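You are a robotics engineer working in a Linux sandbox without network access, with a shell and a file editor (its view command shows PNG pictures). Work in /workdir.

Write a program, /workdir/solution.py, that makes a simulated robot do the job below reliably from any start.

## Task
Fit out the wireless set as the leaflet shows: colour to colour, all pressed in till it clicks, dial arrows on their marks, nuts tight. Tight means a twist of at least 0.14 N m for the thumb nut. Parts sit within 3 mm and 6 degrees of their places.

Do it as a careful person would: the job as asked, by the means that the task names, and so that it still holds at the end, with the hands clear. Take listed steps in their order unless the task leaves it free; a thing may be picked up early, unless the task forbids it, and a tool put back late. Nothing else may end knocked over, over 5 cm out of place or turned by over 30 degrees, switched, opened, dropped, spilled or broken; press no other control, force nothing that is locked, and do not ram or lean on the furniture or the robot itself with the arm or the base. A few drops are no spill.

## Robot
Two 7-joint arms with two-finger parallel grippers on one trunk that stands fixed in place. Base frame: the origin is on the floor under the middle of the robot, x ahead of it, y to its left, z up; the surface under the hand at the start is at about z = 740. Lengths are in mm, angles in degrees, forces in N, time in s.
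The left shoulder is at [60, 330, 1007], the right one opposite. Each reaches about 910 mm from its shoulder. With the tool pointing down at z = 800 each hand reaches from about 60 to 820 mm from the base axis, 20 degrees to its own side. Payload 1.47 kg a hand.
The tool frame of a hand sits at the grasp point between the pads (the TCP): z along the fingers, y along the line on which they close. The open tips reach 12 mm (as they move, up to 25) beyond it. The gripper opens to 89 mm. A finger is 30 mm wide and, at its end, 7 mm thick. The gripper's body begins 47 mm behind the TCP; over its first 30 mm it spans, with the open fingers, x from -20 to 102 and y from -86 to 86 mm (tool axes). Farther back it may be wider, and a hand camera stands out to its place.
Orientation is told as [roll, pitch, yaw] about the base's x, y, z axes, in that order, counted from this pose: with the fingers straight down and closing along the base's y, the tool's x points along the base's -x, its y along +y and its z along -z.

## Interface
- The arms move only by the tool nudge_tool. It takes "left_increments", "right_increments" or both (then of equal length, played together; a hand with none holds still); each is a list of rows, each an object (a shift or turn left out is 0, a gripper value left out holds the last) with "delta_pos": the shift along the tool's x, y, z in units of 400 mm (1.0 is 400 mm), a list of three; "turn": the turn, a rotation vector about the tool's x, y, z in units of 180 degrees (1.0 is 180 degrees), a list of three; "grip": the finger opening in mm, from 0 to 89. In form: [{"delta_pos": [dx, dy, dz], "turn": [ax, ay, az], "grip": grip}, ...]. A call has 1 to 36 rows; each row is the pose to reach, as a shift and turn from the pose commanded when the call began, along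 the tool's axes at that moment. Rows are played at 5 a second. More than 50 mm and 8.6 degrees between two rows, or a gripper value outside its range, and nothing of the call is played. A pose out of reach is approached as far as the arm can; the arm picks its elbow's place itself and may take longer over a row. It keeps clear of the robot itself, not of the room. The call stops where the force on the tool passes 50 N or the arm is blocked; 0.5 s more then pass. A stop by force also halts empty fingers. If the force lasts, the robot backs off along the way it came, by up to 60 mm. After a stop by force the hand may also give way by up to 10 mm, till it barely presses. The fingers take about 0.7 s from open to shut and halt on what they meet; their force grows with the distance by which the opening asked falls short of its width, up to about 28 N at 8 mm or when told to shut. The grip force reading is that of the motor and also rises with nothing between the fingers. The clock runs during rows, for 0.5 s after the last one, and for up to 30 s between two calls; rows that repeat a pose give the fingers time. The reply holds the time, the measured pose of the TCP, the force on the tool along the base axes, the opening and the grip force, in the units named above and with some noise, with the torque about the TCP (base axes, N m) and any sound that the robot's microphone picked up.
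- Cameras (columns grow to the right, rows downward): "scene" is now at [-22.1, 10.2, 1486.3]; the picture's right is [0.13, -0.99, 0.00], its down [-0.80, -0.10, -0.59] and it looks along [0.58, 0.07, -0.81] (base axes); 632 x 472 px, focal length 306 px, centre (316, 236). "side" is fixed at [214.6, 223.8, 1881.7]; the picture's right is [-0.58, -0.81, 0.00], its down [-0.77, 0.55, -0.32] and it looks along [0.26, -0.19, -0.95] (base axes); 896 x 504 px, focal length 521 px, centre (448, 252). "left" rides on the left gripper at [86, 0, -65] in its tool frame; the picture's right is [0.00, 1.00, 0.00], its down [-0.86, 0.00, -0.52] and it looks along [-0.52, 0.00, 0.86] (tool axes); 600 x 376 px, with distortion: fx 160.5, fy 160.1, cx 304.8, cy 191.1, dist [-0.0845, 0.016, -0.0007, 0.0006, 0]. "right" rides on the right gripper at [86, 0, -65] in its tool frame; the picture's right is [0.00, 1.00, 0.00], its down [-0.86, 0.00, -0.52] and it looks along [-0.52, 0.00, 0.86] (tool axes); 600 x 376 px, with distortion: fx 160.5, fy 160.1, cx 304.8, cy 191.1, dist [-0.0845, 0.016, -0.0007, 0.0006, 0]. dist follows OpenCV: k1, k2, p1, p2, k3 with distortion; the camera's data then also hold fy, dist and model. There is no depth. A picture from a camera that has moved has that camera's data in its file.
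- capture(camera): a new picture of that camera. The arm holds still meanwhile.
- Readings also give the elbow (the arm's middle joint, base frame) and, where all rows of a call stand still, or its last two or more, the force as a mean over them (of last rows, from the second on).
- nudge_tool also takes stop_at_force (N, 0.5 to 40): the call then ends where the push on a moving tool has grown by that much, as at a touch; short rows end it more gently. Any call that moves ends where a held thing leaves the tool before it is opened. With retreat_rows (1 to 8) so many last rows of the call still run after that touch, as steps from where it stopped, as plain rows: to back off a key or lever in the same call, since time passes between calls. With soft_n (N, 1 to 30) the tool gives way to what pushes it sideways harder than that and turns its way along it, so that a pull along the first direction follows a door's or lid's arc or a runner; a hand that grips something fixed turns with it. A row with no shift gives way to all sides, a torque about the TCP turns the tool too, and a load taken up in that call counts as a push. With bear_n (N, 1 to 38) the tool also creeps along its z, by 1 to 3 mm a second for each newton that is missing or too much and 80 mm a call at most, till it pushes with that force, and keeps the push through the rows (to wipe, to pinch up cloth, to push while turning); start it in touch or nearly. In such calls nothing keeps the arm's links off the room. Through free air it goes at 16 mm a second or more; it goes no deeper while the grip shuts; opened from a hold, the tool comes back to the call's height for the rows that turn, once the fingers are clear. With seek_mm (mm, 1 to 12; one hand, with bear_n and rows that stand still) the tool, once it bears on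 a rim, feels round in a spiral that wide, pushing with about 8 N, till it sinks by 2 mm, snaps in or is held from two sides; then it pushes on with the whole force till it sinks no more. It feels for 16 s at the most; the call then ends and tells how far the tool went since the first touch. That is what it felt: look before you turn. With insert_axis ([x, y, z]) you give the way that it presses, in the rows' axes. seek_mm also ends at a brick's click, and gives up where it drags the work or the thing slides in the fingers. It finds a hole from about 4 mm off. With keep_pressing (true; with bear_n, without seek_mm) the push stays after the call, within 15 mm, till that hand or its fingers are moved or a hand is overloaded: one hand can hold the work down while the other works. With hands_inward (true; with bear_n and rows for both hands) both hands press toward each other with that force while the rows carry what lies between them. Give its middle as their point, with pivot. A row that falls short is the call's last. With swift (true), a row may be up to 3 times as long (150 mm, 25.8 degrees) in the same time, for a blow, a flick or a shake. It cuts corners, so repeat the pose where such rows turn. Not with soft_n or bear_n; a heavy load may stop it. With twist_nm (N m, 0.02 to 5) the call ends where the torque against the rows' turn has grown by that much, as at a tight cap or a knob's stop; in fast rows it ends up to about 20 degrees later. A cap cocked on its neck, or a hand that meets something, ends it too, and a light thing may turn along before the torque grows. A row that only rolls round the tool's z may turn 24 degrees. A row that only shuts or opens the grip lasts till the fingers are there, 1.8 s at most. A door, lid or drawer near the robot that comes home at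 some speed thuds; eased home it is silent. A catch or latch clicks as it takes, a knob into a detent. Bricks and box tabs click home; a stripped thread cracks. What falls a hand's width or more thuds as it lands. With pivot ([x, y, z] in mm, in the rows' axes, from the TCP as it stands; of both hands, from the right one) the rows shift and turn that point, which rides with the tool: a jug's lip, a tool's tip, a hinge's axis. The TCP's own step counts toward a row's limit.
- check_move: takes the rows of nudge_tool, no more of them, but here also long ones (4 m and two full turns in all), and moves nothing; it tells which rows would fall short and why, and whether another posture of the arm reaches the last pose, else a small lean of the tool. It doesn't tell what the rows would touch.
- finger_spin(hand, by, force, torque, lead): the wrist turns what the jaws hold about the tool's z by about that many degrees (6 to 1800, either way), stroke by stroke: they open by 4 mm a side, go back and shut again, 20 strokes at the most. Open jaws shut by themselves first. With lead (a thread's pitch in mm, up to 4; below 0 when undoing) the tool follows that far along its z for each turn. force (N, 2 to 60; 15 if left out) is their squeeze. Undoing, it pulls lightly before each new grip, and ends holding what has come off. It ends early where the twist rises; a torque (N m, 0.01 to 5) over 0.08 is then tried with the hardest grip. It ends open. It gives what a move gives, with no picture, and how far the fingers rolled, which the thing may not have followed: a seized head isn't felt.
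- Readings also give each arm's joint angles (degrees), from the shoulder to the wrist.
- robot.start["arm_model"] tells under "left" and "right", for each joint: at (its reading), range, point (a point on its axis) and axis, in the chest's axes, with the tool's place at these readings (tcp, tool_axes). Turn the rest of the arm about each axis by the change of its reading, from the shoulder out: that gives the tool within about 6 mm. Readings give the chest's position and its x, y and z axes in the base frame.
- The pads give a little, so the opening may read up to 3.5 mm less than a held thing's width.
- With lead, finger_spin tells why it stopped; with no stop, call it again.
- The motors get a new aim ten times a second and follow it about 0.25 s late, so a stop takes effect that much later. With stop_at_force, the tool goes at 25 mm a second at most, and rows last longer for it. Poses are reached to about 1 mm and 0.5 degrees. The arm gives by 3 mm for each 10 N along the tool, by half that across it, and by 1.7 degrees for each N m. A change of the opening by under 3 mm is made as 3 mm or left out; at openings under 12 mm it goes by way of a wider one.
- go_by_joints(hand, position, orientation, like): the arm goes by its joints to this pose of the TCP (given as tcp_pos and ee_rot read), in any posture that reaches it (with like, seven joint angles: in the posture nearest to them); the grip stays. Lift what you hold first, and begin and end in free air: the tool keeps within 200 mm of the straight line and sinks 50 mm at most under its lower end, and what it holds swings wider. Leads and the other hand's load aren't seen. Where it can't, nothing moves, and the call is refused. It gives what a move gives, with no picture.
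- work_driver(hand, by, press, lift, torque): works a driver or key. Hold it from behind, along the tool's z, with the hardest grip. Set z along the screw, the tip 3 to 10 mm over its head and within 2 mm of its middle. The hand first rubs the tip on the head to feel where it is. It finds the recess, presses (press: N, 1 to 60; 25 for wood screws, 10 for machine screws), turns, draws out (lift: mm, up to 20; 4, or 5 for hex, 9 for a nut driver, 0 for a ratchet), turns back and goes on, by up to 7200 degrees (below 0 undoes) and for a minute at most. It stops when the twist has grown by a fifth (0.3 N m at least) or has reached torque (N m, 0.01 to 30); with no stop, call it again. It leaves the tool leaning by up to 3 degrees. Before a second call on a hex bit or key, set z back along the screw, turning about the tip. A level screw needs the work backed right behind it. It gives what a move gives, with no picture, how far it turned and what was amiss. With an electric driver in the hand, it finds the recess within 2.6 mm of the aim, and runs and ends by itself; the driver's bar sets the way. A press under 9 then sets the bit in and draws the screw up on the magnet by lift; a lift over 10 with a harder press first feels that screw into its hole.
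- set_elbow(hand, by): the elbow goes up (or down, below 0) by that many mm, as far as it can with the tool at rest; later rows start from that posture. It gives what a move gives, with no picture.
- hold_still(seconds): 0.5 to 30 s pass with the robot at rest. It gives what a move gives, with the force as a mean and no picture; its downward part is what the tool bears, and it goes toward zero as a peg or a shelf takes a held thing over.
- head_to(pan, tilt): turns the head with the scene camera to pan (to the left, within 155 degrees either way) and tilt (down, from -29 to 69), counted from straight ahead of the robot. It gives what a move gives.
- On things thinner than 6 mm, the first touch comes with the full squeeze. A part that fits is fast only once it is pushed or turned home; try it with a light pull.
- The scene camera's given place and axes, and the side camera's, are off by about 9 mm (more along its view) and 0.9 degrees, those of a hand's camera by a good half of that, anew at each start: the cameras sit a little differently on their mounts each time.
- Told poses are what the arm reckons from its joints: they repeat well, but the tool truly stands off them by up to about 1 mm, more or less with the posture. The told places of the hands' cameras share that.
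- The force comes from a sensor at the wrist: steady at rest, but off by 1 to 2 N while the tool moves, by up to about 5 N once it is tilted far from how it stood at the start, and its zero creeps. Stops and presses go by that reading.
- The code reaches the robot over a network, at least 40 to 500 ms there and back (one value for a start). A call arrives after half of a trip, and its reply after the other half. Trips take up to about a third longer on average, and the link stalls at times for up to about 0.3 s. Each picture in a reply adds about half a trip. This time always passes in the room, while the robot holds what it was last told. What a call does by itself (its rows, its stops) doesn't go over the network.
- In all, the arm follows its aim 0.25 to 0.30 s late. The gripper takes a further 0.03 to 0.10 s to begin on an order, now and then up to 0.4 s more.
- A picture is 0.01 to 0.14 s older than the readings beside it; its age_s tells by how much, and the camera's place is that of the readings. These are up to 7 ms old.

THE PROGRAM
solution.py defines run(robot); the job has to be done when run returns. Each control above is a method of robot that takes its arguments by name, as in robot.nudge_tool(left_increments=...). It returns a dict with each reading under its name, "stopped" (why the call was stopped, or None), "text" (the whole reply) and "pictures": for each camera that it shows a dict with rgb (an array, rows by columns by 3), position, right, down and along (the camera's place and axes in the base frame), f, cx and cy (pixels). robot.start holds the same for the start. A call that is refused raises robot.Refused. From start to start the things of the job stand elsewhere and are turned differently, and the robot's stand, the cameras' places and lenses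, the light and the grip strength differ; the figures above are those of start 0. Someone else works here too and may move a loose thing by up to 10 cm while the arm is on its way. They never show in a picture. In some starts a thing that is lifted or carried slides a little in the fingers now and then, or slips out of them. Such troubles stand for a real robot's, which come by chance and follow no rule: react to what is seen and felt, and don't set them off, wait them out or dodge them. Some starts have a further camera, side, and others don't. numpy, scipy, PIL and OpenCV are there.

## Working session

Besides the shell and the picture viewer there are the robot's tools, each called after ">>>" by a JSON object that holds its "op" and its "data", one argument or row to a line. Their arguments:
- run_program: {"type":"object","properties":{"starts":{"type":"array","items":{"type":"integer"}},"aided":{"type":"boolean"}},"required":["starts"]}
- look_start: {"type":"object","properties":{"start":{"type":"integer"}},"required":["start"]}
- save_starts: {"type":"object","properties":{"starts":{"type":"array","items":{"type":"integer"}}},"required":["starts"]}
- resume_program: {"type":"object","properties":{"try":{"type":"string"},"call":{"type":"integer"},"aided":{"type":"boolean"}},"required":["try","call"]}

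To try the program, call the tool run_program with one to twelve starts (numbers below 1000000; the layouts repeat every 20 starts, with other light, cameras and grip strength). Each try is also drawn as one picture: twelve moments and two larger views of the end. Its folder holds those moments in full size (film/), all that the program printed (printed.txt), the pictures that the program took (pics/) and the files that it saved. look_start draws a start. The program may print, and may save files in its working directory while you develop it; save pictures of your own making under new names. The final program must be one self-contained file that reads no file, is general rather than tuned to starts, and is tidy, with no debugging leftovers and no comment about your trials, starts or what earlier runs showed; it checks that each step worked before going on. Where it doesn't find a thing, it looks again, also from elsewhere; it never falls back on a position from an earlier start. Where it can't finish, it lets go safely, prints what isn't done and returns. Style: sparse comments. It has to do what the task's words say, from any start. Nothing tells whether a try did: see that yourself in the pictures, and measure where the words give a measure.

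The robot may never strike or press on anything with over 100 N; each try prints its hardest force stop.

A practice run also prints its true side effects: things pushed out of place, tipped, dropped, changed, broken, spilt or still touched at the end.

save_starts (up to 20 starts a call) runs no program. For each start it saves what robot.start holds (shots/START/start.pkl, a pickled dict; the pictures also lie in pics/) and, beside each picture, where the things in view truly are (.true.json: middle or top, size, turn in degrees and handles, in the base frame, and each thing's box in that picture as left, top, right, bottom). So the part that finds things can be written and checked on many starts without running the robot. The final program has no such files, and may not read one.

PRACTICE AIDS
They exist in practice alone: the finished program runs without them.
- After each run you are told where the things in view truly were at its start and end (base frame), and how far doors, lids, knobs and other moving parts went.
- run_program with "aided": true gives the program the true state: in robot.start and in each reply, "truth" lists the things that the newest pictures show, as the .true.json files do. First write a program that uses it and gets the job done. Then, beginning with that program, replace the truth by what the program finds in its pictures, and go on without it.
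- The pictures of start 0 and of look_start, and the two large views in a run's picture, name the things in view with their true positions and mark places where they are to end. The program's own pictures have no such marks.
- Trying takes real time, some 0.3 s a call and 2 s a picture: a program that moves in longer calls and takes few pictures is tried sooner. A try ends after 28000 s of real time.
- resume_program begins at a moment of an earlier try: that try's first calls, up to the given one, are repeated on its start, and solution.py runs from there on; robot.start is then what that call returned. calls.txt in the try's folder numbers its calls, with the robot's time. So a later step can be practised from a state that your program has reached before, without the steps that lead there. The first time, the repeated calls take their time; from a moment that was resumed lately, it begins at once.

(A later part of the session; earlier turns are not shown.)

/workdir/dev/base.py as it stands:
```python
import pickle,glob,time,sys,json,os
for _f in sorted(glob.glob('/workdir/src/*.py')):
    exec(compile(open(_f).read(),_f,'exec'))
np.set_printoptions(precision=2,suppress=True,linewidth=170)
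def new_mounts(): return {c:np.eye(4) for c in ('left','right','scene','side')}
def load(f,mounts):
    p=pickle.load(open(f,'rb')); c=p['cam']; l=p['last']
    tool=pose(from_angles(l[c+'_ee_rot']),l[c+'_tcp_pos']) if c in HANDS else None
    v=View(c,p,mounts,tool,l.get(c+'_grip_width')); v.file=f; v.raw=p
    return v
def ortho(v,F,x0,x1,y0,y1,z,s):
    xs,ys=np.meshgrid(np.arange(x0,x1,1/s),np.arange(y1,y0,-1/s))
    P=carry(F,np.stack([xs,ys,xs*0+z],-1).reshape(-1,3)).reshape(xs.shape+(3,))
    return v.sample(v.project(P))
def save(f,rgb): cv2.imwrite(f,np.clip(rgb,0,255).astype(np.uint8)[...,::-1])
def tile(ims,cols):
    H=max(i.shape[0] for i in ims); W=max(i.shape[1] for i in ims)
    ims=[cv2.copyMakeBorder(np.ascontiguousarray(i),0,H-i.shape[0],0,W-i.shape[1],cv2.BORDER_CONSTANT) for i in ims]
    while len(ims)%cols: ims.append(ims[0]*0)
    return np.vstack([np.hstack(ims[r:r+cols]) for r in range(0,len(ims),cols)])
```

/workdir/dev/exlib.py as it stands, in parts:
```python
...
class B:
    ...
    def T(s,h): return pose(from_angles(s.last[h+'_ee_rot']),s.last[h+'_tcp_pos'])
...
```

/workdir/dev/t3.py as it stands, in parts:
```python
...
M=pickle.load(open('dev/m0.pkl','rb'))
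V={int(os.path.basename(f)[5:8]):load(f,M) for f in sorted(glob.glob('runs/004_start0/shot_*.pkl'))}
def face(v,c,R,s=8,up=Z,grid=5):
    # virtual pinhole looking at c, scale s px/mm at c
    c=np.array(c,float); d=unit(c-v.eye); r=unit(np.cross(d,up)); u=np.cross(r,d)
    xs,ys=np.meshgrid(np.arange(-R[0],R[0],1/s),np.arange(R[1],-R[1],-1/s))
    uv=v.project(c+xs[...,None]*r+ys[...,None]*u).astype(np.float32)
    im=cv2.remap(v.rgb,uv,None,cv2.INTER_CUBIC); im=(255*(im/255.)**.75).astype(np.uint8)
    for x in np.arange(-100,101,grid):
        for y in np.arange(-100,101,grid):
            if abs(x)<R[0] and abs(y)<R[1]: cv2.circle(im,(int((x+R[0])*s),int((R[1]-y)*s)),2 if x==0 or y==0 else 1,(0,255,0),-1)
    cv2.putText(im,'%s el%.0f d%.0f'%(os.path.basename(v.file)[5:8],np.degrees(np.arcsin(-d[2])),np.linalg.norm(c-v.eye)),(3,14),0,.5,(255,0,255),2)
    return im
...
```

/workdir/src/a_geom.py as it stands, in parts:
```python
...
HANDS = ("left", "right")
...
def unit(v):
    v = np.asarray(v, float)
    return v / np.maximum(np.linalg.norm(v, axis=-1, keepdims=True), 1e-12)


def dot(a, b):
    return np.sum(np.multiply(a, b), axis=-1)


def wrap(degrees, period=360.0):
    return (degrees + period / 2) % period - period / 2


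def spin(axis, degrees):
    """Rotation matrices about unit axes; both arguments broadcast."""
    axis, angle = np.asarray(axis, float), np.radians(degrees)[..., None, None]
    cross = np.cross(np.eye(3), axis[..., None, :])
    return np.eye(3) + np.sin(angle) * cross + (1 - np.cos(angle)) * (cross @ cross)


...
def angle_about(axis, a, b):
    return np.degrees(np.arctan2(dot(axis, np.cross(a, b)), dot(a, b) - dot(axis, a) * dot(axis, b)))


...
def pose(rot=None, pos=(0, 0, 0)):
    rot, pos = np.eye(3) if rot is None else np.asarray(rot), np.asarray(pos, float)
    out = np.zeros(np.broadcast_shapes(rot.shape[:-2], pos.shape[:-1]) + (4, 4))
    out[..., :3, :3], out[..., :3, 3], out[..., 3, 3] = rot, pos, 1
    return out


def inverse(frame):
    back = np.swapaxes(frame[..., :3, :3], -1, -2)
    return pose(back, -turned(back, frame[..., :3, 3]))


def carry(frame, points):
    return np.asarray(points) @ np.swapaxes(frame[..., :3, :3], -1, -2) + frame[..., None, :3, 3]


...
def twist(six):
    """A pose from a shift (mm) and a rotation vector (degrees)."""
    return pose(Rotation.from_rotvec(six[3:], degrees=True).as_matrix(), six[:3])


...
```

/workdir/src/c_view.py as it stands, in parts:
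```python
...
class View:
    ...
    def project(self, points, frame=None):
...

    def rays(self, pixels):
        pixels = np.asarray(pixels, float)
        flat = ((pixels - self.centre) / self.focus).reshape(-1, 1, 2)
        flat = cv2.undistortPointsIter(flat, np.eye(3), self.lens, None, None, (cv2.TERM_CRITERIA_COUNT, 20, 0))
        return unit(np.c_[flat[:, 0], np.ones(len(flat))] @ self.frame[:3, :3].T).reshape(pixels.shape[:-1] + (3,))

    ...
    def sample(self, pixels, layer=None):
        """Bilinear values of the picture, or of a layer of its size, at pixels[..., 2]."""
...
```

```bash
cd /workdir && cat > src/c_solid.py <<'E'
# ---------------------------------------------------------------- solids

class Solids:
    """A set of boxes and cylinders (about their z), for clearance and for lines of sight."""

    def __init__(self, frames=(), halves=(), rounded=()):
        self.frames = np.array(frames, float).reshape(-1, 4, 4)
        self.halves = np.array(halves, float).reshape(-1, 3)
        self.rounded = np.array(rounded, bool)

    def __add__(self, other):
        return Solids(np.r_[self.frames, other.frames], np.r_[self.halves, other.halves], np.r_[self.rounded, other.rounded])

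    def __getitem__(self, keep):
        return Solids(self.frames[keep], self.halves[keep], self.rounded[keep])

    def moved(self, frame):
        return Solids(frame @ self.frames, self.halves, self.rounded)

    def grown(self, by):
        return Solids(self.frames, np.maximum(self.halves + by, 0.01), self.rounded)

    def local(self, points):
        back = inverse(self.frames)
        flat = np.reshape(points, (-1, 3)).astype(np.float32)
        return [flat @ back[:, k, :3].T.astype(np.float32) + back[:, k, 3].astype(np.float32) for k in range(3)]

    def distances(self, points):
        x, y, z = np.abs(self.local(points))
        halves = self.halves.astype(np.float32)
        x, y = np.where(self.rounded, np.hypot(x, y), x) - halves[:, 0], np.where(self.rounded, np.float32(-1e4), y - halves[:, 1])
        z = z - halves[:, 2]
        deepest = np.maximum(np.maximum(x, y), z)
        outside = np.sqrt(np.maximum(x, 0) ** 2 + np.maximum(y, 0) ** 2 + np.maximum(z, 0) ** 2)
        return (outside + np.minimum(deepest, 0)).reshape(np.shape(points)[:-1] + (len(halves),))

    def distance(self, points):
        return self.distances(points).min(axis=-1, initial=1e3)

    def near(self, point, reach):
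        return self[self.distances(point) < reach]

    def hide(self, points, eye):
        """Whether a solid lies between each point and the eye."""
        start, end = np.array(self.local(points)), np.array(self.local(eye))
        way = end - start + 1e-6
        edges = np.array([(side * self.halves.T[:, None] - start) / way for side in (-1, 1)])
        enter, leave = edges.min(axis=0), edges.max(axis=0)
        a, b = np.sum(way[:2] ** 2, axis=0), np.sum(way[:2] * start[:2], axis=0)
        root = b * b - a * (np.sum(start[:2] ** 2, axis=0) - self.halves[:, 0] ** 2)
        half = np.sqrt(np.maximum(root, 0))
        enter[:2] = np.where(self.rounded, (-b - half) / a, enter[:2])
        leave[:2] = np.where(self.rounded, (-b + half) / a, leave[:2])
        hit = np.maximum(enter.max(axis=0), 0) < np.minimum(leave.min(axis=0), 1)
        return hit.any(axis=1).reshape(np.shape(points)[:-1])


def box(xs, ys, zs):
    low, high = np.sort([xs, ys, zs], axis=1).T
    return Solids([pose(pos=(low + high) / 2)], [(high - low) / 2], [False])


def post(radius, bottom, top, x=0.0, y=0.0):
    return Solids([pose(pos=[x, y, (bottom + top) / 2])], [[radius, radius, (top - bottom) / 2]], [True])


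def union(solids):
    return sum(solids, Solids())


def tip_reach(width):
    """How far the finger tips stand beyond the TCP at this opening."""
    return np.sqrt(55.0 ** 2 - (35.5 - (89 - width) / 2) ** 2) - 30


def gripper_solids(width):
    tip, half = tip_reach(width), width / 2
    solids = box((-21, 21), (-49, 49), (-140, -47))
    for side in (-1, 1):
        solids += box((-15, 15), (side * half, side * (half + 8)), (tip - 42, tip))
        solids += box((-13, 13), (side * (half - 1), side * (half + 17)), (tip - 70, tip - 42))
        solids += box((-10, 10), (side * half, side * (half + 42)), (-75, tip - 62))
    return solids


E
cat > src/e_case.py <<'E'
# ---------------------------------------------------------------- the set

TABLE, TRAY, PANEL = 740.0, 756.0, 818.0
PAINT = {"silver": (170, 170, 170), "blue": (40, 70, 170), "orange": (200, 100, 40), "green": (40, 120, 50),
         "red": (160, 35, 35), "cream": (210, 200, 175), "yellow": (200, 170, 30), "brass": (150, 115, 40)}
VALVE_SOCKETS = [("silver", -135, 78), ("blue", -45, 78), ("silver", 45, 78), ("orange", 135, 78)]
COIL_SOCKETS = [("green", -155, 5), ("red", -95, 5), ("cream", -35, 5)]
PLUG_SOCKETS = [("red", -165, -75), ("yellow", -130, -75), ("blue", -95, -75)]
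KNOB_SHAFTS, DIAL_SHAFTS = [(-45, -75), (163, -75)], [(25, -75), (100, -75)]
STUDS, CLIPS = [(90, 5), (160, 5)], (25, 5)

# paint, x, y, radius and level of the disc on the panel, radius and top of the post on it
FITTINGS = ([(paint, x, y, 24, 818.4, 17.7, 835.8) for paint, x, y in VALVE_SOCKETS]
            + [(paint, x, y + dy, 9, 818.6, 5.7, 831) for paint, x, y in COIL_SOCKETS for dy in (-9.5, 9.5)]
            + [(paint, x, y, 11, 818.6, 5.7, 831) for paint, x, y in PLUG_SOCKETS]
            + [("silver", x, y, 8, 820.3, 3, 834) for x, y in KNOB_SHAFTS + DIAL_SHAFTS]
            + [("brass", x, y, 8, 827, 2.5, 844) for x, y in STUDS]
            + [("silver", x, y, 2.7, 819, 0.1, 819) for x in (-178.5, 178.5) for y in (-103.7, 103.7)])
POSTS = union(post(r, PANEL, top, x, y) for _, x, y, _, _, r, top in FITTINGS[:-4])


def circle(count):
    angles = np.linspace(0, 2 * np.pi, count, endpoint=False)
    return np.c_[np.cos(angles), np.sin(angles), np.zeros(count)]


def level_grid(frame, half_x, half_y, z, step):
    xs, ys = np.meshgrid(np.arange(-half_x, half_x + 1e-3, step), np.arange(-half_y, half_y + 1e-3, step))
    return carry(frame, np.dstack([xs, ys, np.full(xs.shape, z)]))


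def detail(image, fine, coarse):
    return cv2.GaussianBlur(image, (0, 0), fine) - cv2.GaussianBlur(image, (0, 0), coarse)


def spot_case(views, step=4):
    """The case's frame, from where the pattern of its fittings matches best, and that match."""
    pattern = np.full((241, 391, 3), 50, np.float32)
    for paint, x, y, radius, _, inner, _ in FITTINGS:
        cv2.circle(pattern, (round(x + 195), round(y + 120)), round(radius), PAINT[paint], -1)
        cv2.circle(pattern, (round(x + 195), round(y + 120)), round(inner * 0.7), (60, 50, 30), -1)
    pattern = detail(pattern, step, 4 * step)[4:-4:step, 3:-3:step]
    best = (-1, None)
    for yaw in range(0, 360, 3):
        grid = level_grid(pose(spin(Z, yaw), [550, 100, 0]), 560, 560, PANEL + 2, step)
        match = 0
        for view in views:
            plan = detail(view.sample(view.project(grid)), 0.8, 4)
            match = match + cv2.dilate(np.maximum(cv2.matchTemplate(plan, pattern, cv2.TM_CCOEFF_NORMED), 0), np.ones((2, 2))) ** 2
        row, col = np.unravel_index(match.argmax(), match.shape)
        centre = grid[row + pattern.shape[0] // 2, col + pattern.shape[1] // 2]
        if match.max() > best[0]:
            best = (match.max(), pose(spin(Z, yaw), centre * (1, 1, 0)))
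    return best[1], np.sqrt(best[0] / len(views))


def edge_normals(view, points, tangents, outward):
    """Pixels of outline points, and the outline's normals in the picture."""
    pixels = view.project(points)
    along = unit(view.project(points + 0.1 * tangents) - pixels)
    normals = along[..., ::-1] * (1, -1)
    return pixels, normals * np.sign(dot(normals, view.project(points + 0.1 * outward) - pixels))[..., None]


def strongest(strength, offsets):
    """The offset of each row's peak, to a fraction of a step, and its height (0 at a row's end)."""
    strength = ndimage.gaussian_filter1d(strength, 1.0, axis=1)
    peak, rows = strength.argmax(axis=1), np.arange(len(strength))
    k = np.clip(peak, 1, len(offsets) - 2)
    a, b, c = strength[rows, k - 1], strength[rows, k], strength[rows, k + 1]
    fraction = np.clip(0.5 * (a - c) / np.minimum(a - 2 * b + c, -1e-6), -1, 1)
    return offsets[k] + fraction * (offsets[1] - offsets[0]), np.where(k == peak, b, 0)


def panel_edges(view, case, reach, cover=Solids()):
    """Rim points of the fittings (case frame) with the edges that the picture shows near them."""
    ring = circle(24)
    rims = [(x, y, z, r) for _, x, y, r, z, _, _ in FITTINGS]
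    if reach < 4:
        rims += [(x, y, top, r) for _, x, y, _, _, r, top in FITTINGS if r > 5]
    rims = np.array(rims)
    points = (rims[:, None, :3] + rims[:, None, 3:] * ring).reshape(-1, 3)
    outward = np.tile(ring, (len(rims), 1))
    eye = carry(inverse(case), [view.eye])[0]
    far_side = dot(outward, unit(eye - points)) < 0.1
    world, out = carry(case, points), outward @ case[:3, :3].T
    good = (far_side | (points[:, 2] < 825)) & (np.linalg.norm(points - eye, axis=1) < 300)
    good &= ~(POSTS + cover).hide(points + 0.3 * Z - 1.2 * outward * (points[:, 2:] < 825), eye) & view.shows(world)
    pixels, normals = edge_normals(view, world[good], np.cross(Z, out[good]), out[good])
    offsets = np.arange(-reach - 1, reach + 1.01, 0.5)
    profile = view.sample(pixels[:, None] + normals[:, None] * offsets[:, None])
    drop = profile[:, :-4] - profile[:, 4:]
    shift, height = strongest(np.linalg.norm(drop, axis=2) * (drop.max(axis=2) > -drop.min(axis=2)), offsets[2:-2])
    found = height > 25
    return points[good][found], (pixels + normals * shift[:, None])[found], normals[found]


def calibrate(views, case, mounts):
    """Fit the hand cameras' mounts and the case's frame to the views; gives the frame and the share of edges that agree."""
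    def apply(x):
        mounts["left"], mounts["right"] = twist(x[:6]), twist(x[6:12])
        return case @ twist([x[12], x[13], x[14], 0, 0, x[15]])

    def misfit(x):
        frame = apply(x)
        errors = [dot(view.project(carry(frame, points)) - pixels, normals) + x[16 + HANDS.index(view.camera)]
                  for view, (points, pixels, normals) in zip(views, edges)]
        return np.concatenate(errors + [x / spread])

    spread = np.r_[np.tile([6, 6, 10, 0.7, 0.7, 0.7], 2), 20, 20, 0.3, 3, 0.3, 0.3]
    x = np.zeros(18)
    for reach in (12, 9, 7, 5, 4, 3, 2, 2):
        edges = [panel_edges(view, apply(x), reach) for view in views]
        fit = least_squares(misfit, x, loss="cauchy", f_scale=max(0.3, reach / 6), max_nfev=8, x_scale=spread)
        x = fit.x
    print(x, len(fit.fun), np.median(np.abs(fit.fun)))
    return apply(x), np.mean(np.abs(fit.fun) < 0.6)


E
git mv 2>/dev/null; mv src/c_view.py src/d_view.py
python3 - <<'E'
s=open('/workdir/src/d_view.py').read()
s=s.replace('''    def rays(self, pixels):''','''    def shows(self, points, margin=3.0):
        """Whether points lie in the picture and are not hidden by the camera's own gripper."""
        pixels, size = self.project(points), np.array(self.rgb.shape[1::-1])
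        ahead = dot(unit(points - self.eye), self.frame[:3, 2]) > 0.3
        good = ahead & np.all((pixels > 4) & (pixels < size - 5), axis=-1)
        if self.tool is not None:
            good &= ~gripper_solids(self.width).grown(margin).moved(self.tool).hide(points, self.eye)
        return good

    def rays(self, pixels):''')
open('/workdir/src/d_view.py','w').write(s+'\n')
E
cat > dev/t7.py <<'E'
exec(open('dev/base.py').read())
for n in map(int,sys.argv[1:]):
    M=new_mounts(); t0=time.time()
    V=[load(f,M) for f in sorted(glob.glob(f'ds/{n}/shot_*.pkl'))]
    tr=[t for v in V for t in v.raw['truth'] if 'case' in t['name']][0]
    F,sc=spot_case(V[2:4]); t1=time.time()
    def err(F): return np.r_[F[:2,3]-tr['centre'][:2],F[2,3],wrap(angle_about(Z,X,F[:3,0])-tr['yaw'])]
    e0=err(F)
    F,ok=calibrate([v for v in V if 'cal' in v.file],F,M)
    print(n,'%.2f'%sc,e0,err(F),'%.2f'%ok,'%.1f %.1f'%(t1-t0,time.time()-t1))
    pickle.dump((M,F),open(f'ds/cal{n}.pkl','wb'))
E
python3 dev/t7.py 0 1 2 3
```

```text
[-6.82  1.49  0.79 -0.14  0.43  0.2   5.11 -3.99 -1.44  0.05 -0.11 -0.48 -2.9  -1.79 -0.18 -0.34  0.3   0.35] 3918 0.23856928900523106
0 0.35 [-2.  3.  0.  0.] [-0.21  0.1  -0.18 -0.34] 0.84 3.2 0.9
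[ 3.76  5.07 -7.07 -0.06  0.15 -0.08 -1.13 -3.12  2.47 -0.2   0.24 -0.07  1.42 -1.42  0.38  0.16  0.23  0.2 ] 4166 0.23854367856534167
1 0.41 [1. 2. 0. 0.] [-0.42  0.58  0.38  0.16] 0.85 3.3 0.9
[ -0.37  -5.94  13.93   0.75   0.11  -0.6    1.     5.64  -8.04   0.75  -0.19  -0.41  12.37 -14.22  -0.07  -0.16   0.3    0.21] 4086 0.20505531788275635
2 0.32 [-16.29  -9.97   0.     0.  ] [-0.85  0.85 -0.07 -0.16] 0.87 3.1 1.0
[-2.85 -0.36 -3.56  0.23  0.59 -0.13 -1.16 -4.24  0.11  0.06 -0.22 -0.76 -9.27  0.9   0.38 -0.19  0.38  0.49] 4107 0.20879194245383814
3 0.36 [ 0.15 -8.05  0.    0.  ] [ 0.56  1.25  0.38 -0.19] 0.88 3.2 0.8
```

```bash
cd /workdir && sed -i '/    print(x, len(fit.fun)/d' src/e_case.py && sed -i 's/560, 560, PANEL + 2, step/560, 560, PANEL + 6, step/' src/e_case.py && python3 dev/t7.py $(seq 0 19)
cat > dev/t8.py <<'E'
exec(open('dev/base.py').read())
# residual geometry over all layouts
acc={}
for n in range(20):
    M,F=pickle.load(open(f'ds/cal{n}.pkl','rb'))
    for f in glob.glob(f'ds/{n}/shot_*cal.pkl'):
        v=load(f,M); P,uv,N=panel_edges(v,F,2)
        r=dot(uv-v.project(carry(F,P)),N)
        C=np.array([f[1:3] for f in FITTINGS],float); i=np.linalg.norm(P[:,None,:2]-C,axis=2).argmin(1)
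        out=unit((P[:,:2]-C[i])); out=np.c_[out,0*i]
        J=np.stack([dot(v.project(carry(F,P+d*.1))-v.project(carry(F,P)),N)*10 for d in (X,Y,Z,out)],1)
        for k in range(len(P)): acc.setdefault((i[k],P[k,2]),[]).append(np.r_[J[k],r[k]-0.3])
for k in sorted(acc):
    A=np.array(acc[k]); w=np.ones(len(A))
    for _ in range(8):
        s=np.linalg.lstsq(A[:,:4]*w[:,None],A[:,4]*w,rcond=None)[0]; w=1/np.sqrt(1+((A[:,:4]@s-A[:,4])/.3)**2)
    print(FITTINGS[k[0]][:3],k[1],len(A),s,'%.2f'%np.median(np.abs(A[:,:4]@s-A[:,4])))
E
python3 dev/t8.py
```

```text
0 0.33 [2. 3. 0. 0.] [-0.21  0.1  -0.18 -0.34] 0.84 3.6 1.2
1 0.41 [ 1. -2.  0.  0.] [-0.42  0.58  0.38  0.16] 0.85 3.2 0.9
2 0.34 [-11.89  -6.41   0.     0.  ] [-0.85  0.85 -0.07 -0.16] 0.87 3.0 0.9
3 0.31 [ 0.15 -8.05  0.    0.  ] [ 0.56  1.25  0.38 -0.19] 0.88 2.9 0.9
4 0.32 [-1.  2.  0.  0.] [ 0.26  0.15  0.57 -0.35] 0.82 3.0 0.9
5 0.27 [ -3. -18.   0.   0.] [ 0.22 -0.01 -0.76 -0.08] 0.85 2.9 0.9
6 0.39 [-1.12  7.35  0.   -1.  ] [-0.25 -0.52 -0.01 -0.55] 0.89 3.0 0.9
7 0.35 [ 7. -2.  0.  0.] [ 0.08 -0.26 -0.16 -0.48] 0.88 3.0 0.8
8 0.25 [ 1. -3.  0. -1.] [-0.04  0.65 -0.12 -0.13] 0.90 2.9 0.8
9 0.33 [ 0. -8.  0.  2.] [ 0.37 -0.11 -0.29  0.46] 0.84 2.8 0.8
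10 0.35 [7. 2. 0. 0.] [-0.15  1.4   0.28  0.3 ] 0.84 2.7 0.8
11 0.29 [  9. -12.   0.   0.] [ 0.84  0.68 -5.25  0.69] 0.72 2.8 1.0
12 0.43 [ 1. -4.  0.  0.] [ 0.8  -0.25 -0.2  -0.13] 0.89 2.8 0.7
13 0.30 [ 1.77 -4.52  0.    1.  ] [ 0.83 -1.07 -0.17 -0.14] 0.90 3.0 0.8
14 0.39 [-1. -1.  0.  0.] [-0.6  -0.58 -1.52  0.25] 0.87 3.0 0.8
15 0.30 [-1.  0.  0.  0.] [ 0.05  1.09 -1.04  0.23] 0.82 3.1 0.9
16 0.29 [-1. -8.  0.  0.] [-0.08 -0.61  0.08  0.07] 0.89 3.1 0.8
17 0.34 [-1.  3.  0.  0.] [ 0.29  1.39 -0.6   0.94] 0.81 3.1 0.9
18 0.33 [ 1. -2.  0.  0.] [ 0.07 -1.29  0.13 -0.27] 0.79 2.8 0.8
19 0.34 [-4.  7.  0. -1.] [-0.76 -0.31  0.8   0.22] 0.77 2.5 0.7
('silver', -135, 78) 818.4 2136 [-0.06 -0.08 -0.04 -0.01] 0.19
('silver', -135, 78) 835.8 1130 [ 0.16 -0.09  0.39 -0.08] 0.30
('blue', -45, 78) 818.4 2745 [-0.07 -0.07 -0.04 -0.15] 0.17
('blue', -45, 78) 835.8 2409 [ 0.07 -0.06  0.07  0.08] 0.27
('silver', 45, 78) 818.4 2921 [-0.09 -0.06 -0.1  -0.06] 0.18
('silver', 45, 78) 835.8 2133 [-0.05 -0.05  0.15  0.11] 0.26
('orange', 135, 78) 818.4 2131 [-0.08 -0.07  0.   -0.11] 0.21
('orange', 135, 78) 835.8 1262 [-0.06 -0.05  0.3   0.1 ] 0.29
('green', -155, -4.5) 818.6 2137 [-0.03 -0.2  -0.31 -0.16] 0.21
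('green', -155, -4.5) 831.0 1811 [0.45 0.12 0.32 0.1 ] 0.28
('green', -155, 14.5) 818.6 2156 [-0.02  0.04 -0.26 -0.17] 0.22
('green', -155, 14.5) 831.0 1588 [0.39 0.07 0.03 0.13] 0.33
('red', -95, -4.5) 818.6 2431 [-0.04 -0.18 -0.47 -0.1 ] 0.21
('red', -95, -4.5) 831.0 2254 [ 0.12  0.13  0.04 -0.  ] 0.30
('red', -95, 14.5) 818.6 2693 [-0.05  0.05 -0.37 -0.09] 0.20
('red', -95, 14.5) 831.0 2256 [ 0.14  0.1  -0.12  0.07] 0.32
('cream', -35, -4.5) 818.6 3196 [-0.06 -0.27 -0.44  0.02] 0.21
('cream', -35, -4.5) 831.0 2007 [ 0.21  0.35  0.22 -0.04] 0.33
('cream', -35, 14.5) 818.6 3199 [-0.07  0.14 -0.35  0.06] 0.21
('cream', -35, 14.5) 831.0 2044 [ 0.16  0.26  0.12 -0.06] 0.31
('red', -165, -75) 818.6 1928 [ 0.02  0.01 -0.09 -0.09] 0.17
('red', -165, -75) 831.0 1181 [ 0.26  0.2  -0.31  0.36] 0.23
('yellow', -130, -75) 818.6 2449 [-0.01 -0.02 -0.07  0.05] 0.17
('yellow', -130, -75) 831.0 1305 [ 0.29  0.31  0.5  -0.  ] 0.32
('blue', -95, -75) 818.6 3181 [-0.01  0.   -0.12 -0.13] 0.18
('blue', -95, -75) 831.0 2110 [0.18 0.18 0.15 0.14] 0.27
('silver', -45, -75) 820.3 3956 [-0.06 -0.06 -0.17 -0.11] 0.17
('silver', 163, -75) 820.3 2062 [-0.07  0.01 -0.14 -0.11] 0.20
('silver', 25, -75) 820.3 3910 [-0.05 -0.03 -0.18 -0.1 ] 0.17
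('silver', 100, -75) 820.3 3312 [-0.07 -0.03 -0.22 -0.13] 0.18
('brass', 90, 5) 827.0 2273 [-0.15 -0.12 -0.01 -0.21] 0.19
('brass', 160, 5) 827.0 1553 [ 0.   -0.07 -0.21 -0.12] 0.21
('silver', -178.5, -103.7) 819.0 1570 [-0.44 -0.27  0.29 -0.16] 0.24
('silver', -178.5, 103.7) 819.0 1727 [-0.38  0.14 -0.08  0.06] 0.31
('silver', 178.5, -103.7) 819.0 1705 [ 0.63 -0.29 -0.37 -0.03] 0.27
('silver', 178.5, 103.7) 819.0 1736 [ 0.34  0.17  0.31 -0.25] 0.31
```

```bash
cd /workdir && python3 - <<'E'
s=open('src/e_case.py').read()
s=s.replace("y + dy, 9, 818.6, 5.7, 831) for paint, x, y in COIL_SOCKETS for dy in (-9.5, 9.5)","y + dy, 9, 818.4, 5.7, 831) for paint, x, y in COIL_SOCKETS for dy in (-9.6, 9.6)")
s=s.replace("(-178.5, 178.5) for y in (-103.7, 103.7)","(-179, 179) for y in (-104, 104)").replace("11, 818.6","11, 818.4").replace("8, 820.3","8, 820.1")
s=s.replace("twist([x[12], x[13], x[14], 0, 0, x[15]])","twist([x[12], x[13], 0, 0, 0, x[14]])").replace("x[16 + HANDS","x[15 + HANDS").replace("20, 20, 0.3, 3, 0.3, 0.3]","20, 20, 3, 0.3, 0.3]").replace("np.zeros(18)","np.zeros(17)")
open('src/e_case.py','w').write(s)
E
sed -i "s/'%.1f %.1f'%(t1-t0,time.time()-t1))/*[untwist(M[h]) for h in HANDS])/" dev/t7.py; python3 dev/t7.py $(seq 0 19)
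cat > dev/t9.py <<'E'
exec(open('dev/base.py').read())
def overlay(v,S,s=2):
    im=cv2.resize(v.rgb,None,fx=s,fy=s,interpolation=cv2.INTER_CUBIC); im=(255*(im/255.)**.6).astype(np.uint8)
    for f,h in zip(S.frames,S.halves):
        C=np.array(list(itertools.product((-1,1),repeat=3)))*h
        for a,b in itertools.combinations(range(8),2):
            if np.count_nonzero(C[a]-C[b])==1:
                P=carry(f,np.linspace(C[a],C[b],12)); ok=dot(unit(P-v.eye),v.frame[:3,2])>.2
                if ok.sum()>1: cv2.polylines(im,[((v.project(P[ok])+.5)*s*16).astype(np.int32)],False,(0,255,0),1,cv2.LINE_AA,4)
    return im
if __name__=='__main__':
    ims=[]
    M,F=pickle.load(open(f'ds/cal3.pkl','rb'))
    v=load(glob.glob('ds/3/shot_002*')[0],M); ims.append(overlay(v,gripper_solids(v.width).moved(v.tool))[300:,100:1100])
    M=pickle.load(open('dev/m0.pkl','rb'))
    for f in sorted(glob.glob('runs/005_start0/shot_*held.pkl'))[:5]:
        v=load(f,M); print(f,v.width); ims.append(overlay(v,gripper_solids(v.width).moved(v.tool))[300:,100:1100])
    save('v/a.png',tile(ims,2))
E
python3 dev/t9.py
```

```text
0 0.33 [2. 3. 0. 0.] [-0.19  0.1   0.   -0.35] 0.87 [-6.73  1.43  0.6  -0.17  0.39  0.19] [ 5.03 -4.01 -1.59  0.04 -0.08 -0.47]
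1 0.41 [ 1. -2.  0.  0.] [-0.43  0.65  0.    0.17] 0.86 [ 3.74  4.73 -6.82 -0.11  0.13 -0.09] [-1.28 -3.46  2.69 -0.26  0.29 -0.07]
2 0.34 [-11.89  -6.41   0.     0.  ] [-0.82  0.82  0.   -0.16] 0.89 [-0.19 -6.02 13.79  0.73  0.05 -0.62] [ 0.95  5.47 -8.16  0.7  -0.17 -0.4 ]
3 0.31 [ 0.15 -8.05  0.    0.  ] [ 0.54  1.26  0.   -0.2 ] 0.88 [-2.75 -0.68 -3.3   0.18  0.56 -0.13] [-1.29 -4.36  0.42  0.06 -0.18 -0.76]
4 0.32 [-1.  2.  0.  0.] [ 0.26  0.19  0.   -0.34] 0.82 [ 0.54  0.2  -7.79 -0.04  0.3   0.6 ] [-0.71 -3.03 -8.32 -0.13 -0.2   0.29]
5 0.27 [ -3. -18.   0.   0.] [ 0.21 -0.03  0.   -0.09] 0.87 [ 6.    0.01 -4.35  0.21  0.08  0.89] [-3.53 -2.96 -8.37 -0.4   0.44 -0.12]
6 0.39 [-1.12  7.35  0.   -1.  ] [-0.22 -0.57  0.   -0.53] 0.89 [ 3.96 -0.11  0.69 -0.44  0.02  0.11] [-2.47 -2.66 10.28  0.24 -0.09  0.49]
7 0.35 [ 7. -2.  0.  0.] [ 0.08 -0.26  0.   -0.47] 0.89 [ 4.79  3.68  1.66 -0.06 -0.56  0.8 ] [-0.62 -0.08 -5.6  -0.14 -0.93  0.84]
8 0.25 [ 1. -3.  0. -1.] [-0.04  0.66  0.   -0.13] 0.92 [ 5.38  3.64  2.83 -0.1   0.11 -0.12] [ 2.17 -0.1  -3.53  0.62 -0.25 -0.25]
9 0.33 [ 0. -8.  0.  2.] [ 0.34 -0.12  0.    0.47] 0.86 [-0.89 -7.68  2.15  0.4  -0.28  0.26] [-3.74 -1.47  2.2   0.04 -0.51 -0.43]
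10 0.35 [7. 2. 0. 0.] [-0.17  1.42  0.    0.29] 0.85 [ 2.7  -0.23  8.05 -0.16  0.39 -0.33] [-0.03  4.63  2.82 -0.05  0.03 -0.18]
11 0.29 [  9. -12.   0.   0.] [-0.33  1.71  0.   -0.03] 0.83 [ 1.15 -0.49  4.85 -0.18 -0.12  0.44] [ 3.75  4.92  5.87  0.83 -1.28 -1.16]
12 0.43 [ 1. -4.  0.  0.] [ 0.78 -0.26  0.   -0.13] 0.91 [ 1.15  1.55  0.47  0.06 -0.02  0.59] [ 1.68 -2.85  3.82 -0.34 -0.16  0.62]
13 0.30 [ 1.77 -4.52  0.    1.  ] [ 0.82 -1.08  0.   -0.14] 0.93 [ 1.43  5.5  -6.06  0.14 -0.25 -0.14] [ 3.5   0.96  1.59  0.3  -0.15  0.55]
14 0.39 [-1. -1.  0.  0.] [-0.62 -0.73  0.    0.22] 0.88 [ 1.3   0.8  -6.61 -0.26 -0.6   0.27] [-3.35 -3.68  5.71 -0.11  0.21  0.32]
15 0.30 [-1.  0.  0.  0.] [0.03 1.07 0.   0.23] 0.82 [ 0.67  0.67  5.92  0.61  0.67 -0.55] [-3.11 -0.17 -1.95  0.09 -0.57 -0.06]
16 0.29 [-1. -8.  0.  0.] [-0.1  -0.59  0.    0.07] 0.90 [-0.88 -3.06  1.34 -0.27 -0.14  0.27] [ 1.36 -1.21  2.71  0.31 -0.35 -0.24]
17 0.34 [-1.  3.  0.  0.] [0.27 1.4  0.   0.94] 0.83 [-1.88  3.11  4.61 -0.35 -0.1  -0.51] [ 0.76 -4.54  3.25  0.15  0.23 -0.46]
18 0.33 [ 1. -2.  0.  0.] [ 0.08 -1.35  0.   -0.25] 0.78 [-2.04  3.62  8.14 -0.11 -0.25 -0.09] [ 8.12 -2.7   3.32  0.23 -0.19  0.12]
19 0.34 [-4.  7.  0. -1.] [-0.72 -0.43  0.    0.25] 0.74 [-4.39 -2.65 -1.79 -0.72  0.5   0.13] [ 1.94 -0.42 11.15  0.06  0.08  0.5 ]
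runs/005_start0/shot_005_held.pkl 16.0
runs/005_start0/shot_010_held.pkl 11.6
```

View /workdir/v/a.png

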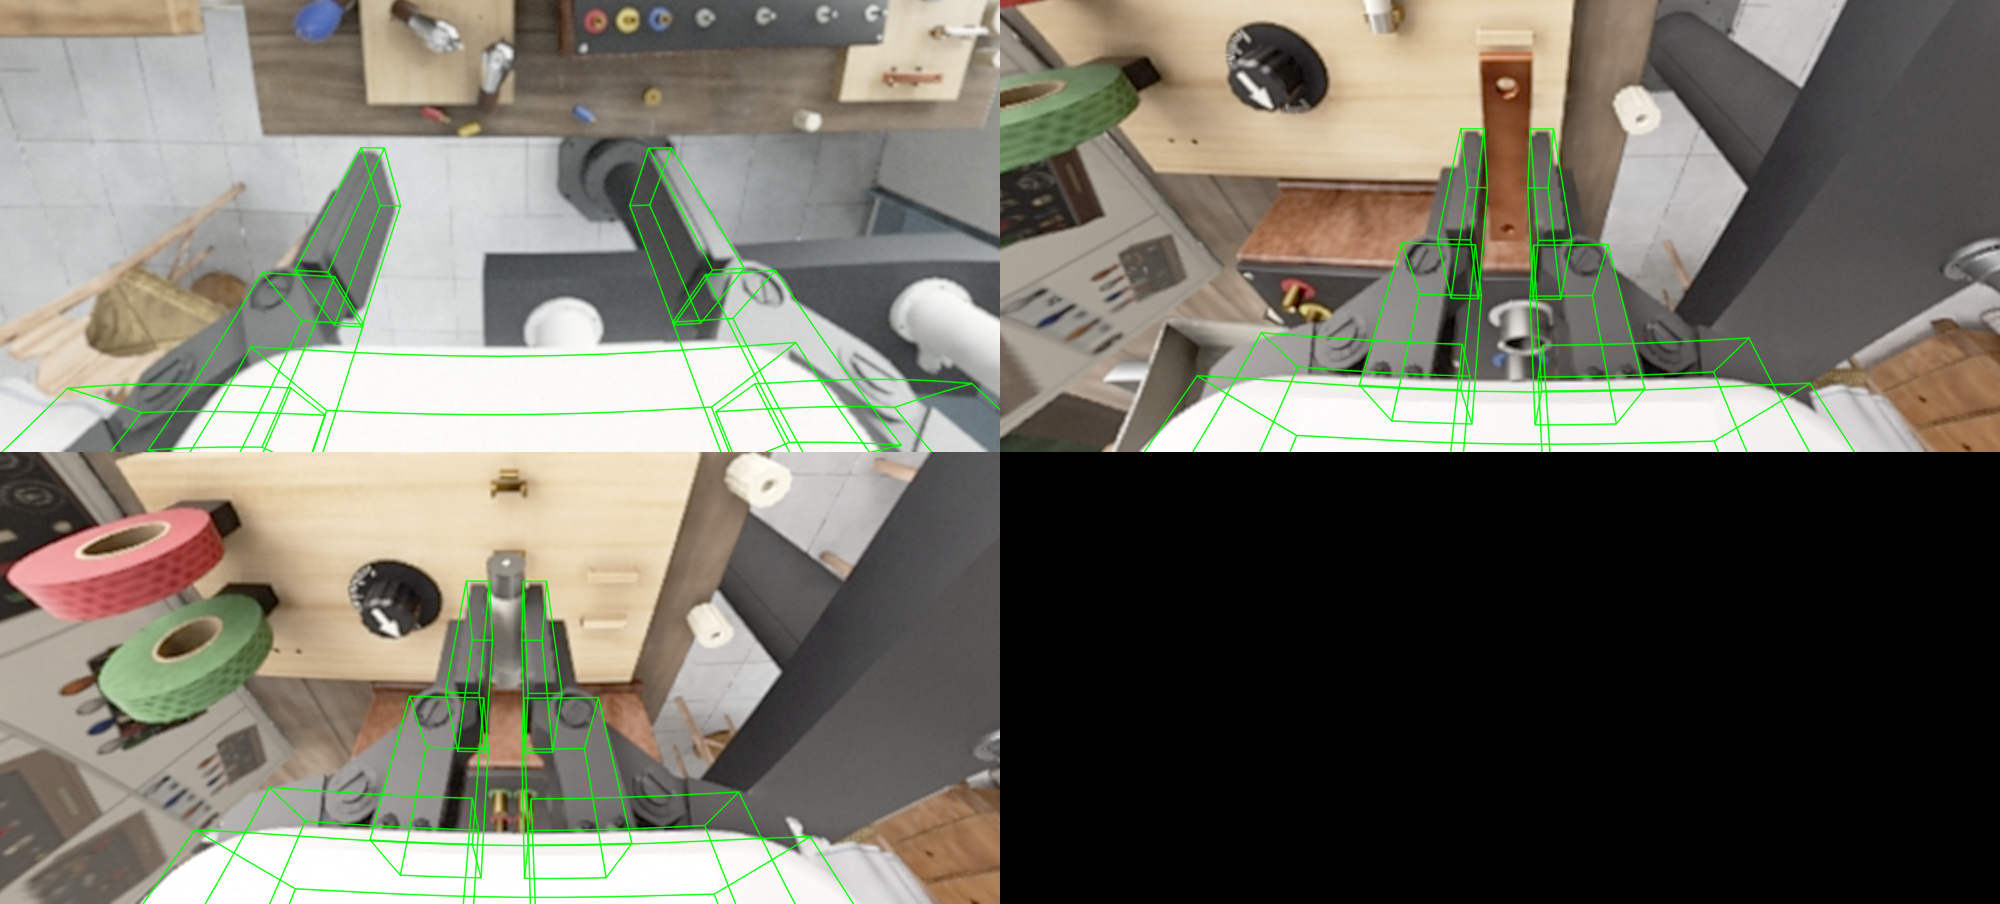

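```bash
cd /workdir && python3 - <<'E'
s=open('src/c_solid.py').read()
s=s.replace('''        solids += box((-10, 10), (side * half, side * (half + 42)), (-75, tip - 62))''','''        solids += box((-10, 10), (side * half, side * (half + 29)), (-75, tip - 53))
        solids += box((-10, 10), (side * half, side * (half + 42)), (-75, tip - 63))''')
open('src/c_solid.py','w').write(s)
s=open('dev/base.py').read()
s+='''
def dataset(n,kinds=('low',)):
    M,F=pickle.load(open(f'/workdir/ds/cal{n}.pkl','rb'))
    V=[load(f,M) for f in sorted(glob.glob(f'/workdir/ds/{n}/shot_*.pkl')) if any(k in f for k in kinds)]
    V=[v for v in V if v.tool is not None]
    T=json.load(open(glob.glob(f'/workdir/shots/{n}/pics/*scene.true.json')[0]))['things']
    return V,F,T
'''
open('dev/base.py','w').write(s)
E
cat > dev/t10.py <<'E'
exec(open('dev/base.py').read())
ims=[]
for n in map(int,sys.argv[1:]):
    V,F,T=dataset(n)
    G=level_grid(pose(spin(Z,-90),[F[0,3]-20,F[1,3]-20,0]),640,260,752,1.5)[::-1]
    best=np.full(G.shape[:2],1e9); out=np.zeros(G.shape)
    for v in V:
        d=np.linalg.norm(G-v.eye,axis=2)+1e4*~v.shows(G)
        m=d<best; out[m]=v.sample(v.project(G))[m]; best[m]=d[m]
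    ims.append(255*(out/255)**.8)
save('v/a.png',tile(ims,2))
E
python3 dev/t10.py 0 1 2 3 4 5 6 7 8 9
```

```text
(no output)
```

View /workdir/v/a.png

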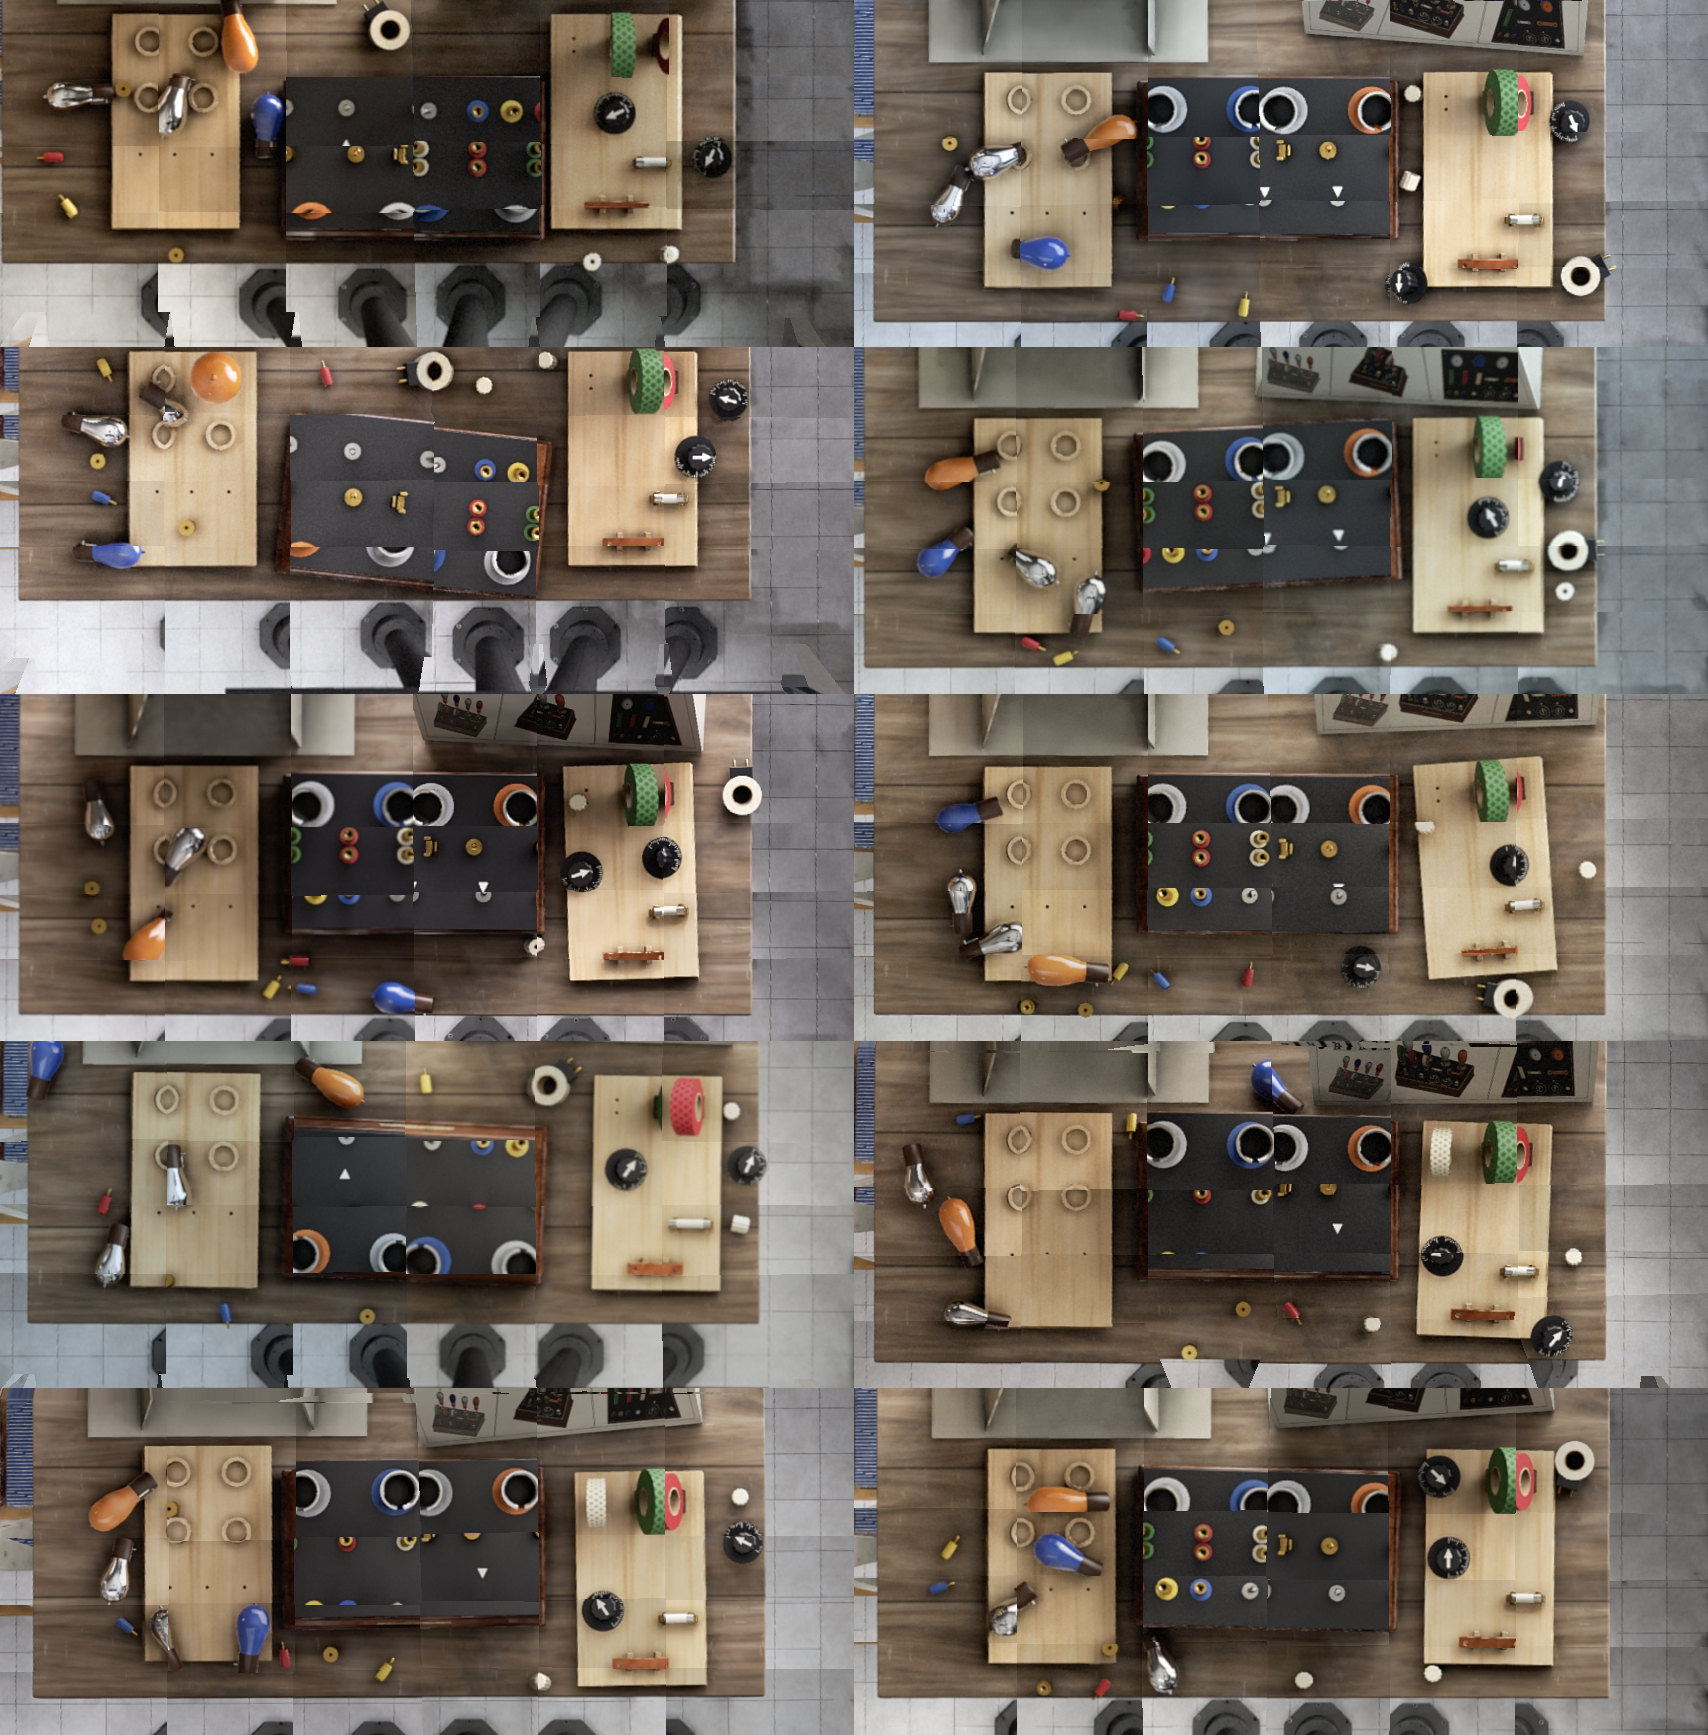

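```bash
cd /workdir
cat > dev/t11.py <<'E'
exec(open('dev/base.py').read())
def face(v,c,R,s=8,up=Z,grid=5,g=.7):
    c=np.array(c,float); d=unit(c-v.eye); r=unit(np.cross(d,up)); u=np.cross(r,d)
    xs,ys=np.meshgrid(np.arange(-R[0],R[0],1/s),np.arange(R[1],-R[1],-1/s))
    uv=v.project(c+xs[...,None]*r+ys[...,None]*u).astype(np.float32)
    im=cv2.remap(v.rgb,uv,None,cv2.INTER_CUBIC); im=(255*(im/255.)**g).astype(np.uint8)
    if grid:
      for x in np.arange(-100,101,grid):
        for y in np.arange(-100,101,grid):
            if abs(x)<R[0] and abs(y)<R[1]: cv2.circle(im,(int((x+R[0])*s),int((R[1]-y)*s)),2 if x==0 or y==0 else 0,(0,255,0),-1)
    cv2.putText(im,'%s el%.0f d%.0f'%(os.path.basename(v.file)[5:8],np.degrees(np.arcsin(-d[2])),np.linalg.norm(c-v.eye)),(3,14),0,.5,(255,0,255),2)
    return im
if __name__=='__main__':
    M=pickle.load(open('dev/m0.pkl','rb'))
    V=[load(f,M) for f in sorted(glob.glob('runs/004_start0/shot_*.pkl'))]; V=[v for v in V if v.tool is not None]
    ims=[]
    for c,R in (((558,276,759),55),((594,405,775),55),((714,98,749),48),((680,-250,792),55),((578,-248,767),38),((512,601,747),24),((356,-215,751),20),((365,408,747),18),((504,-305,766),36)):
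        c=np.array(c,float); W=sorted([v for v in V if v.shows(c[None])[0]],key=lambda v:np.linalg.norm(v.eye-c))[:2]
        ims+=[face(v,c,(R,R),165/R) for v in W]
    save('v/a.png',tile(ims,6))
E
python3 dev/t11.py
```

```text
(no output)
```

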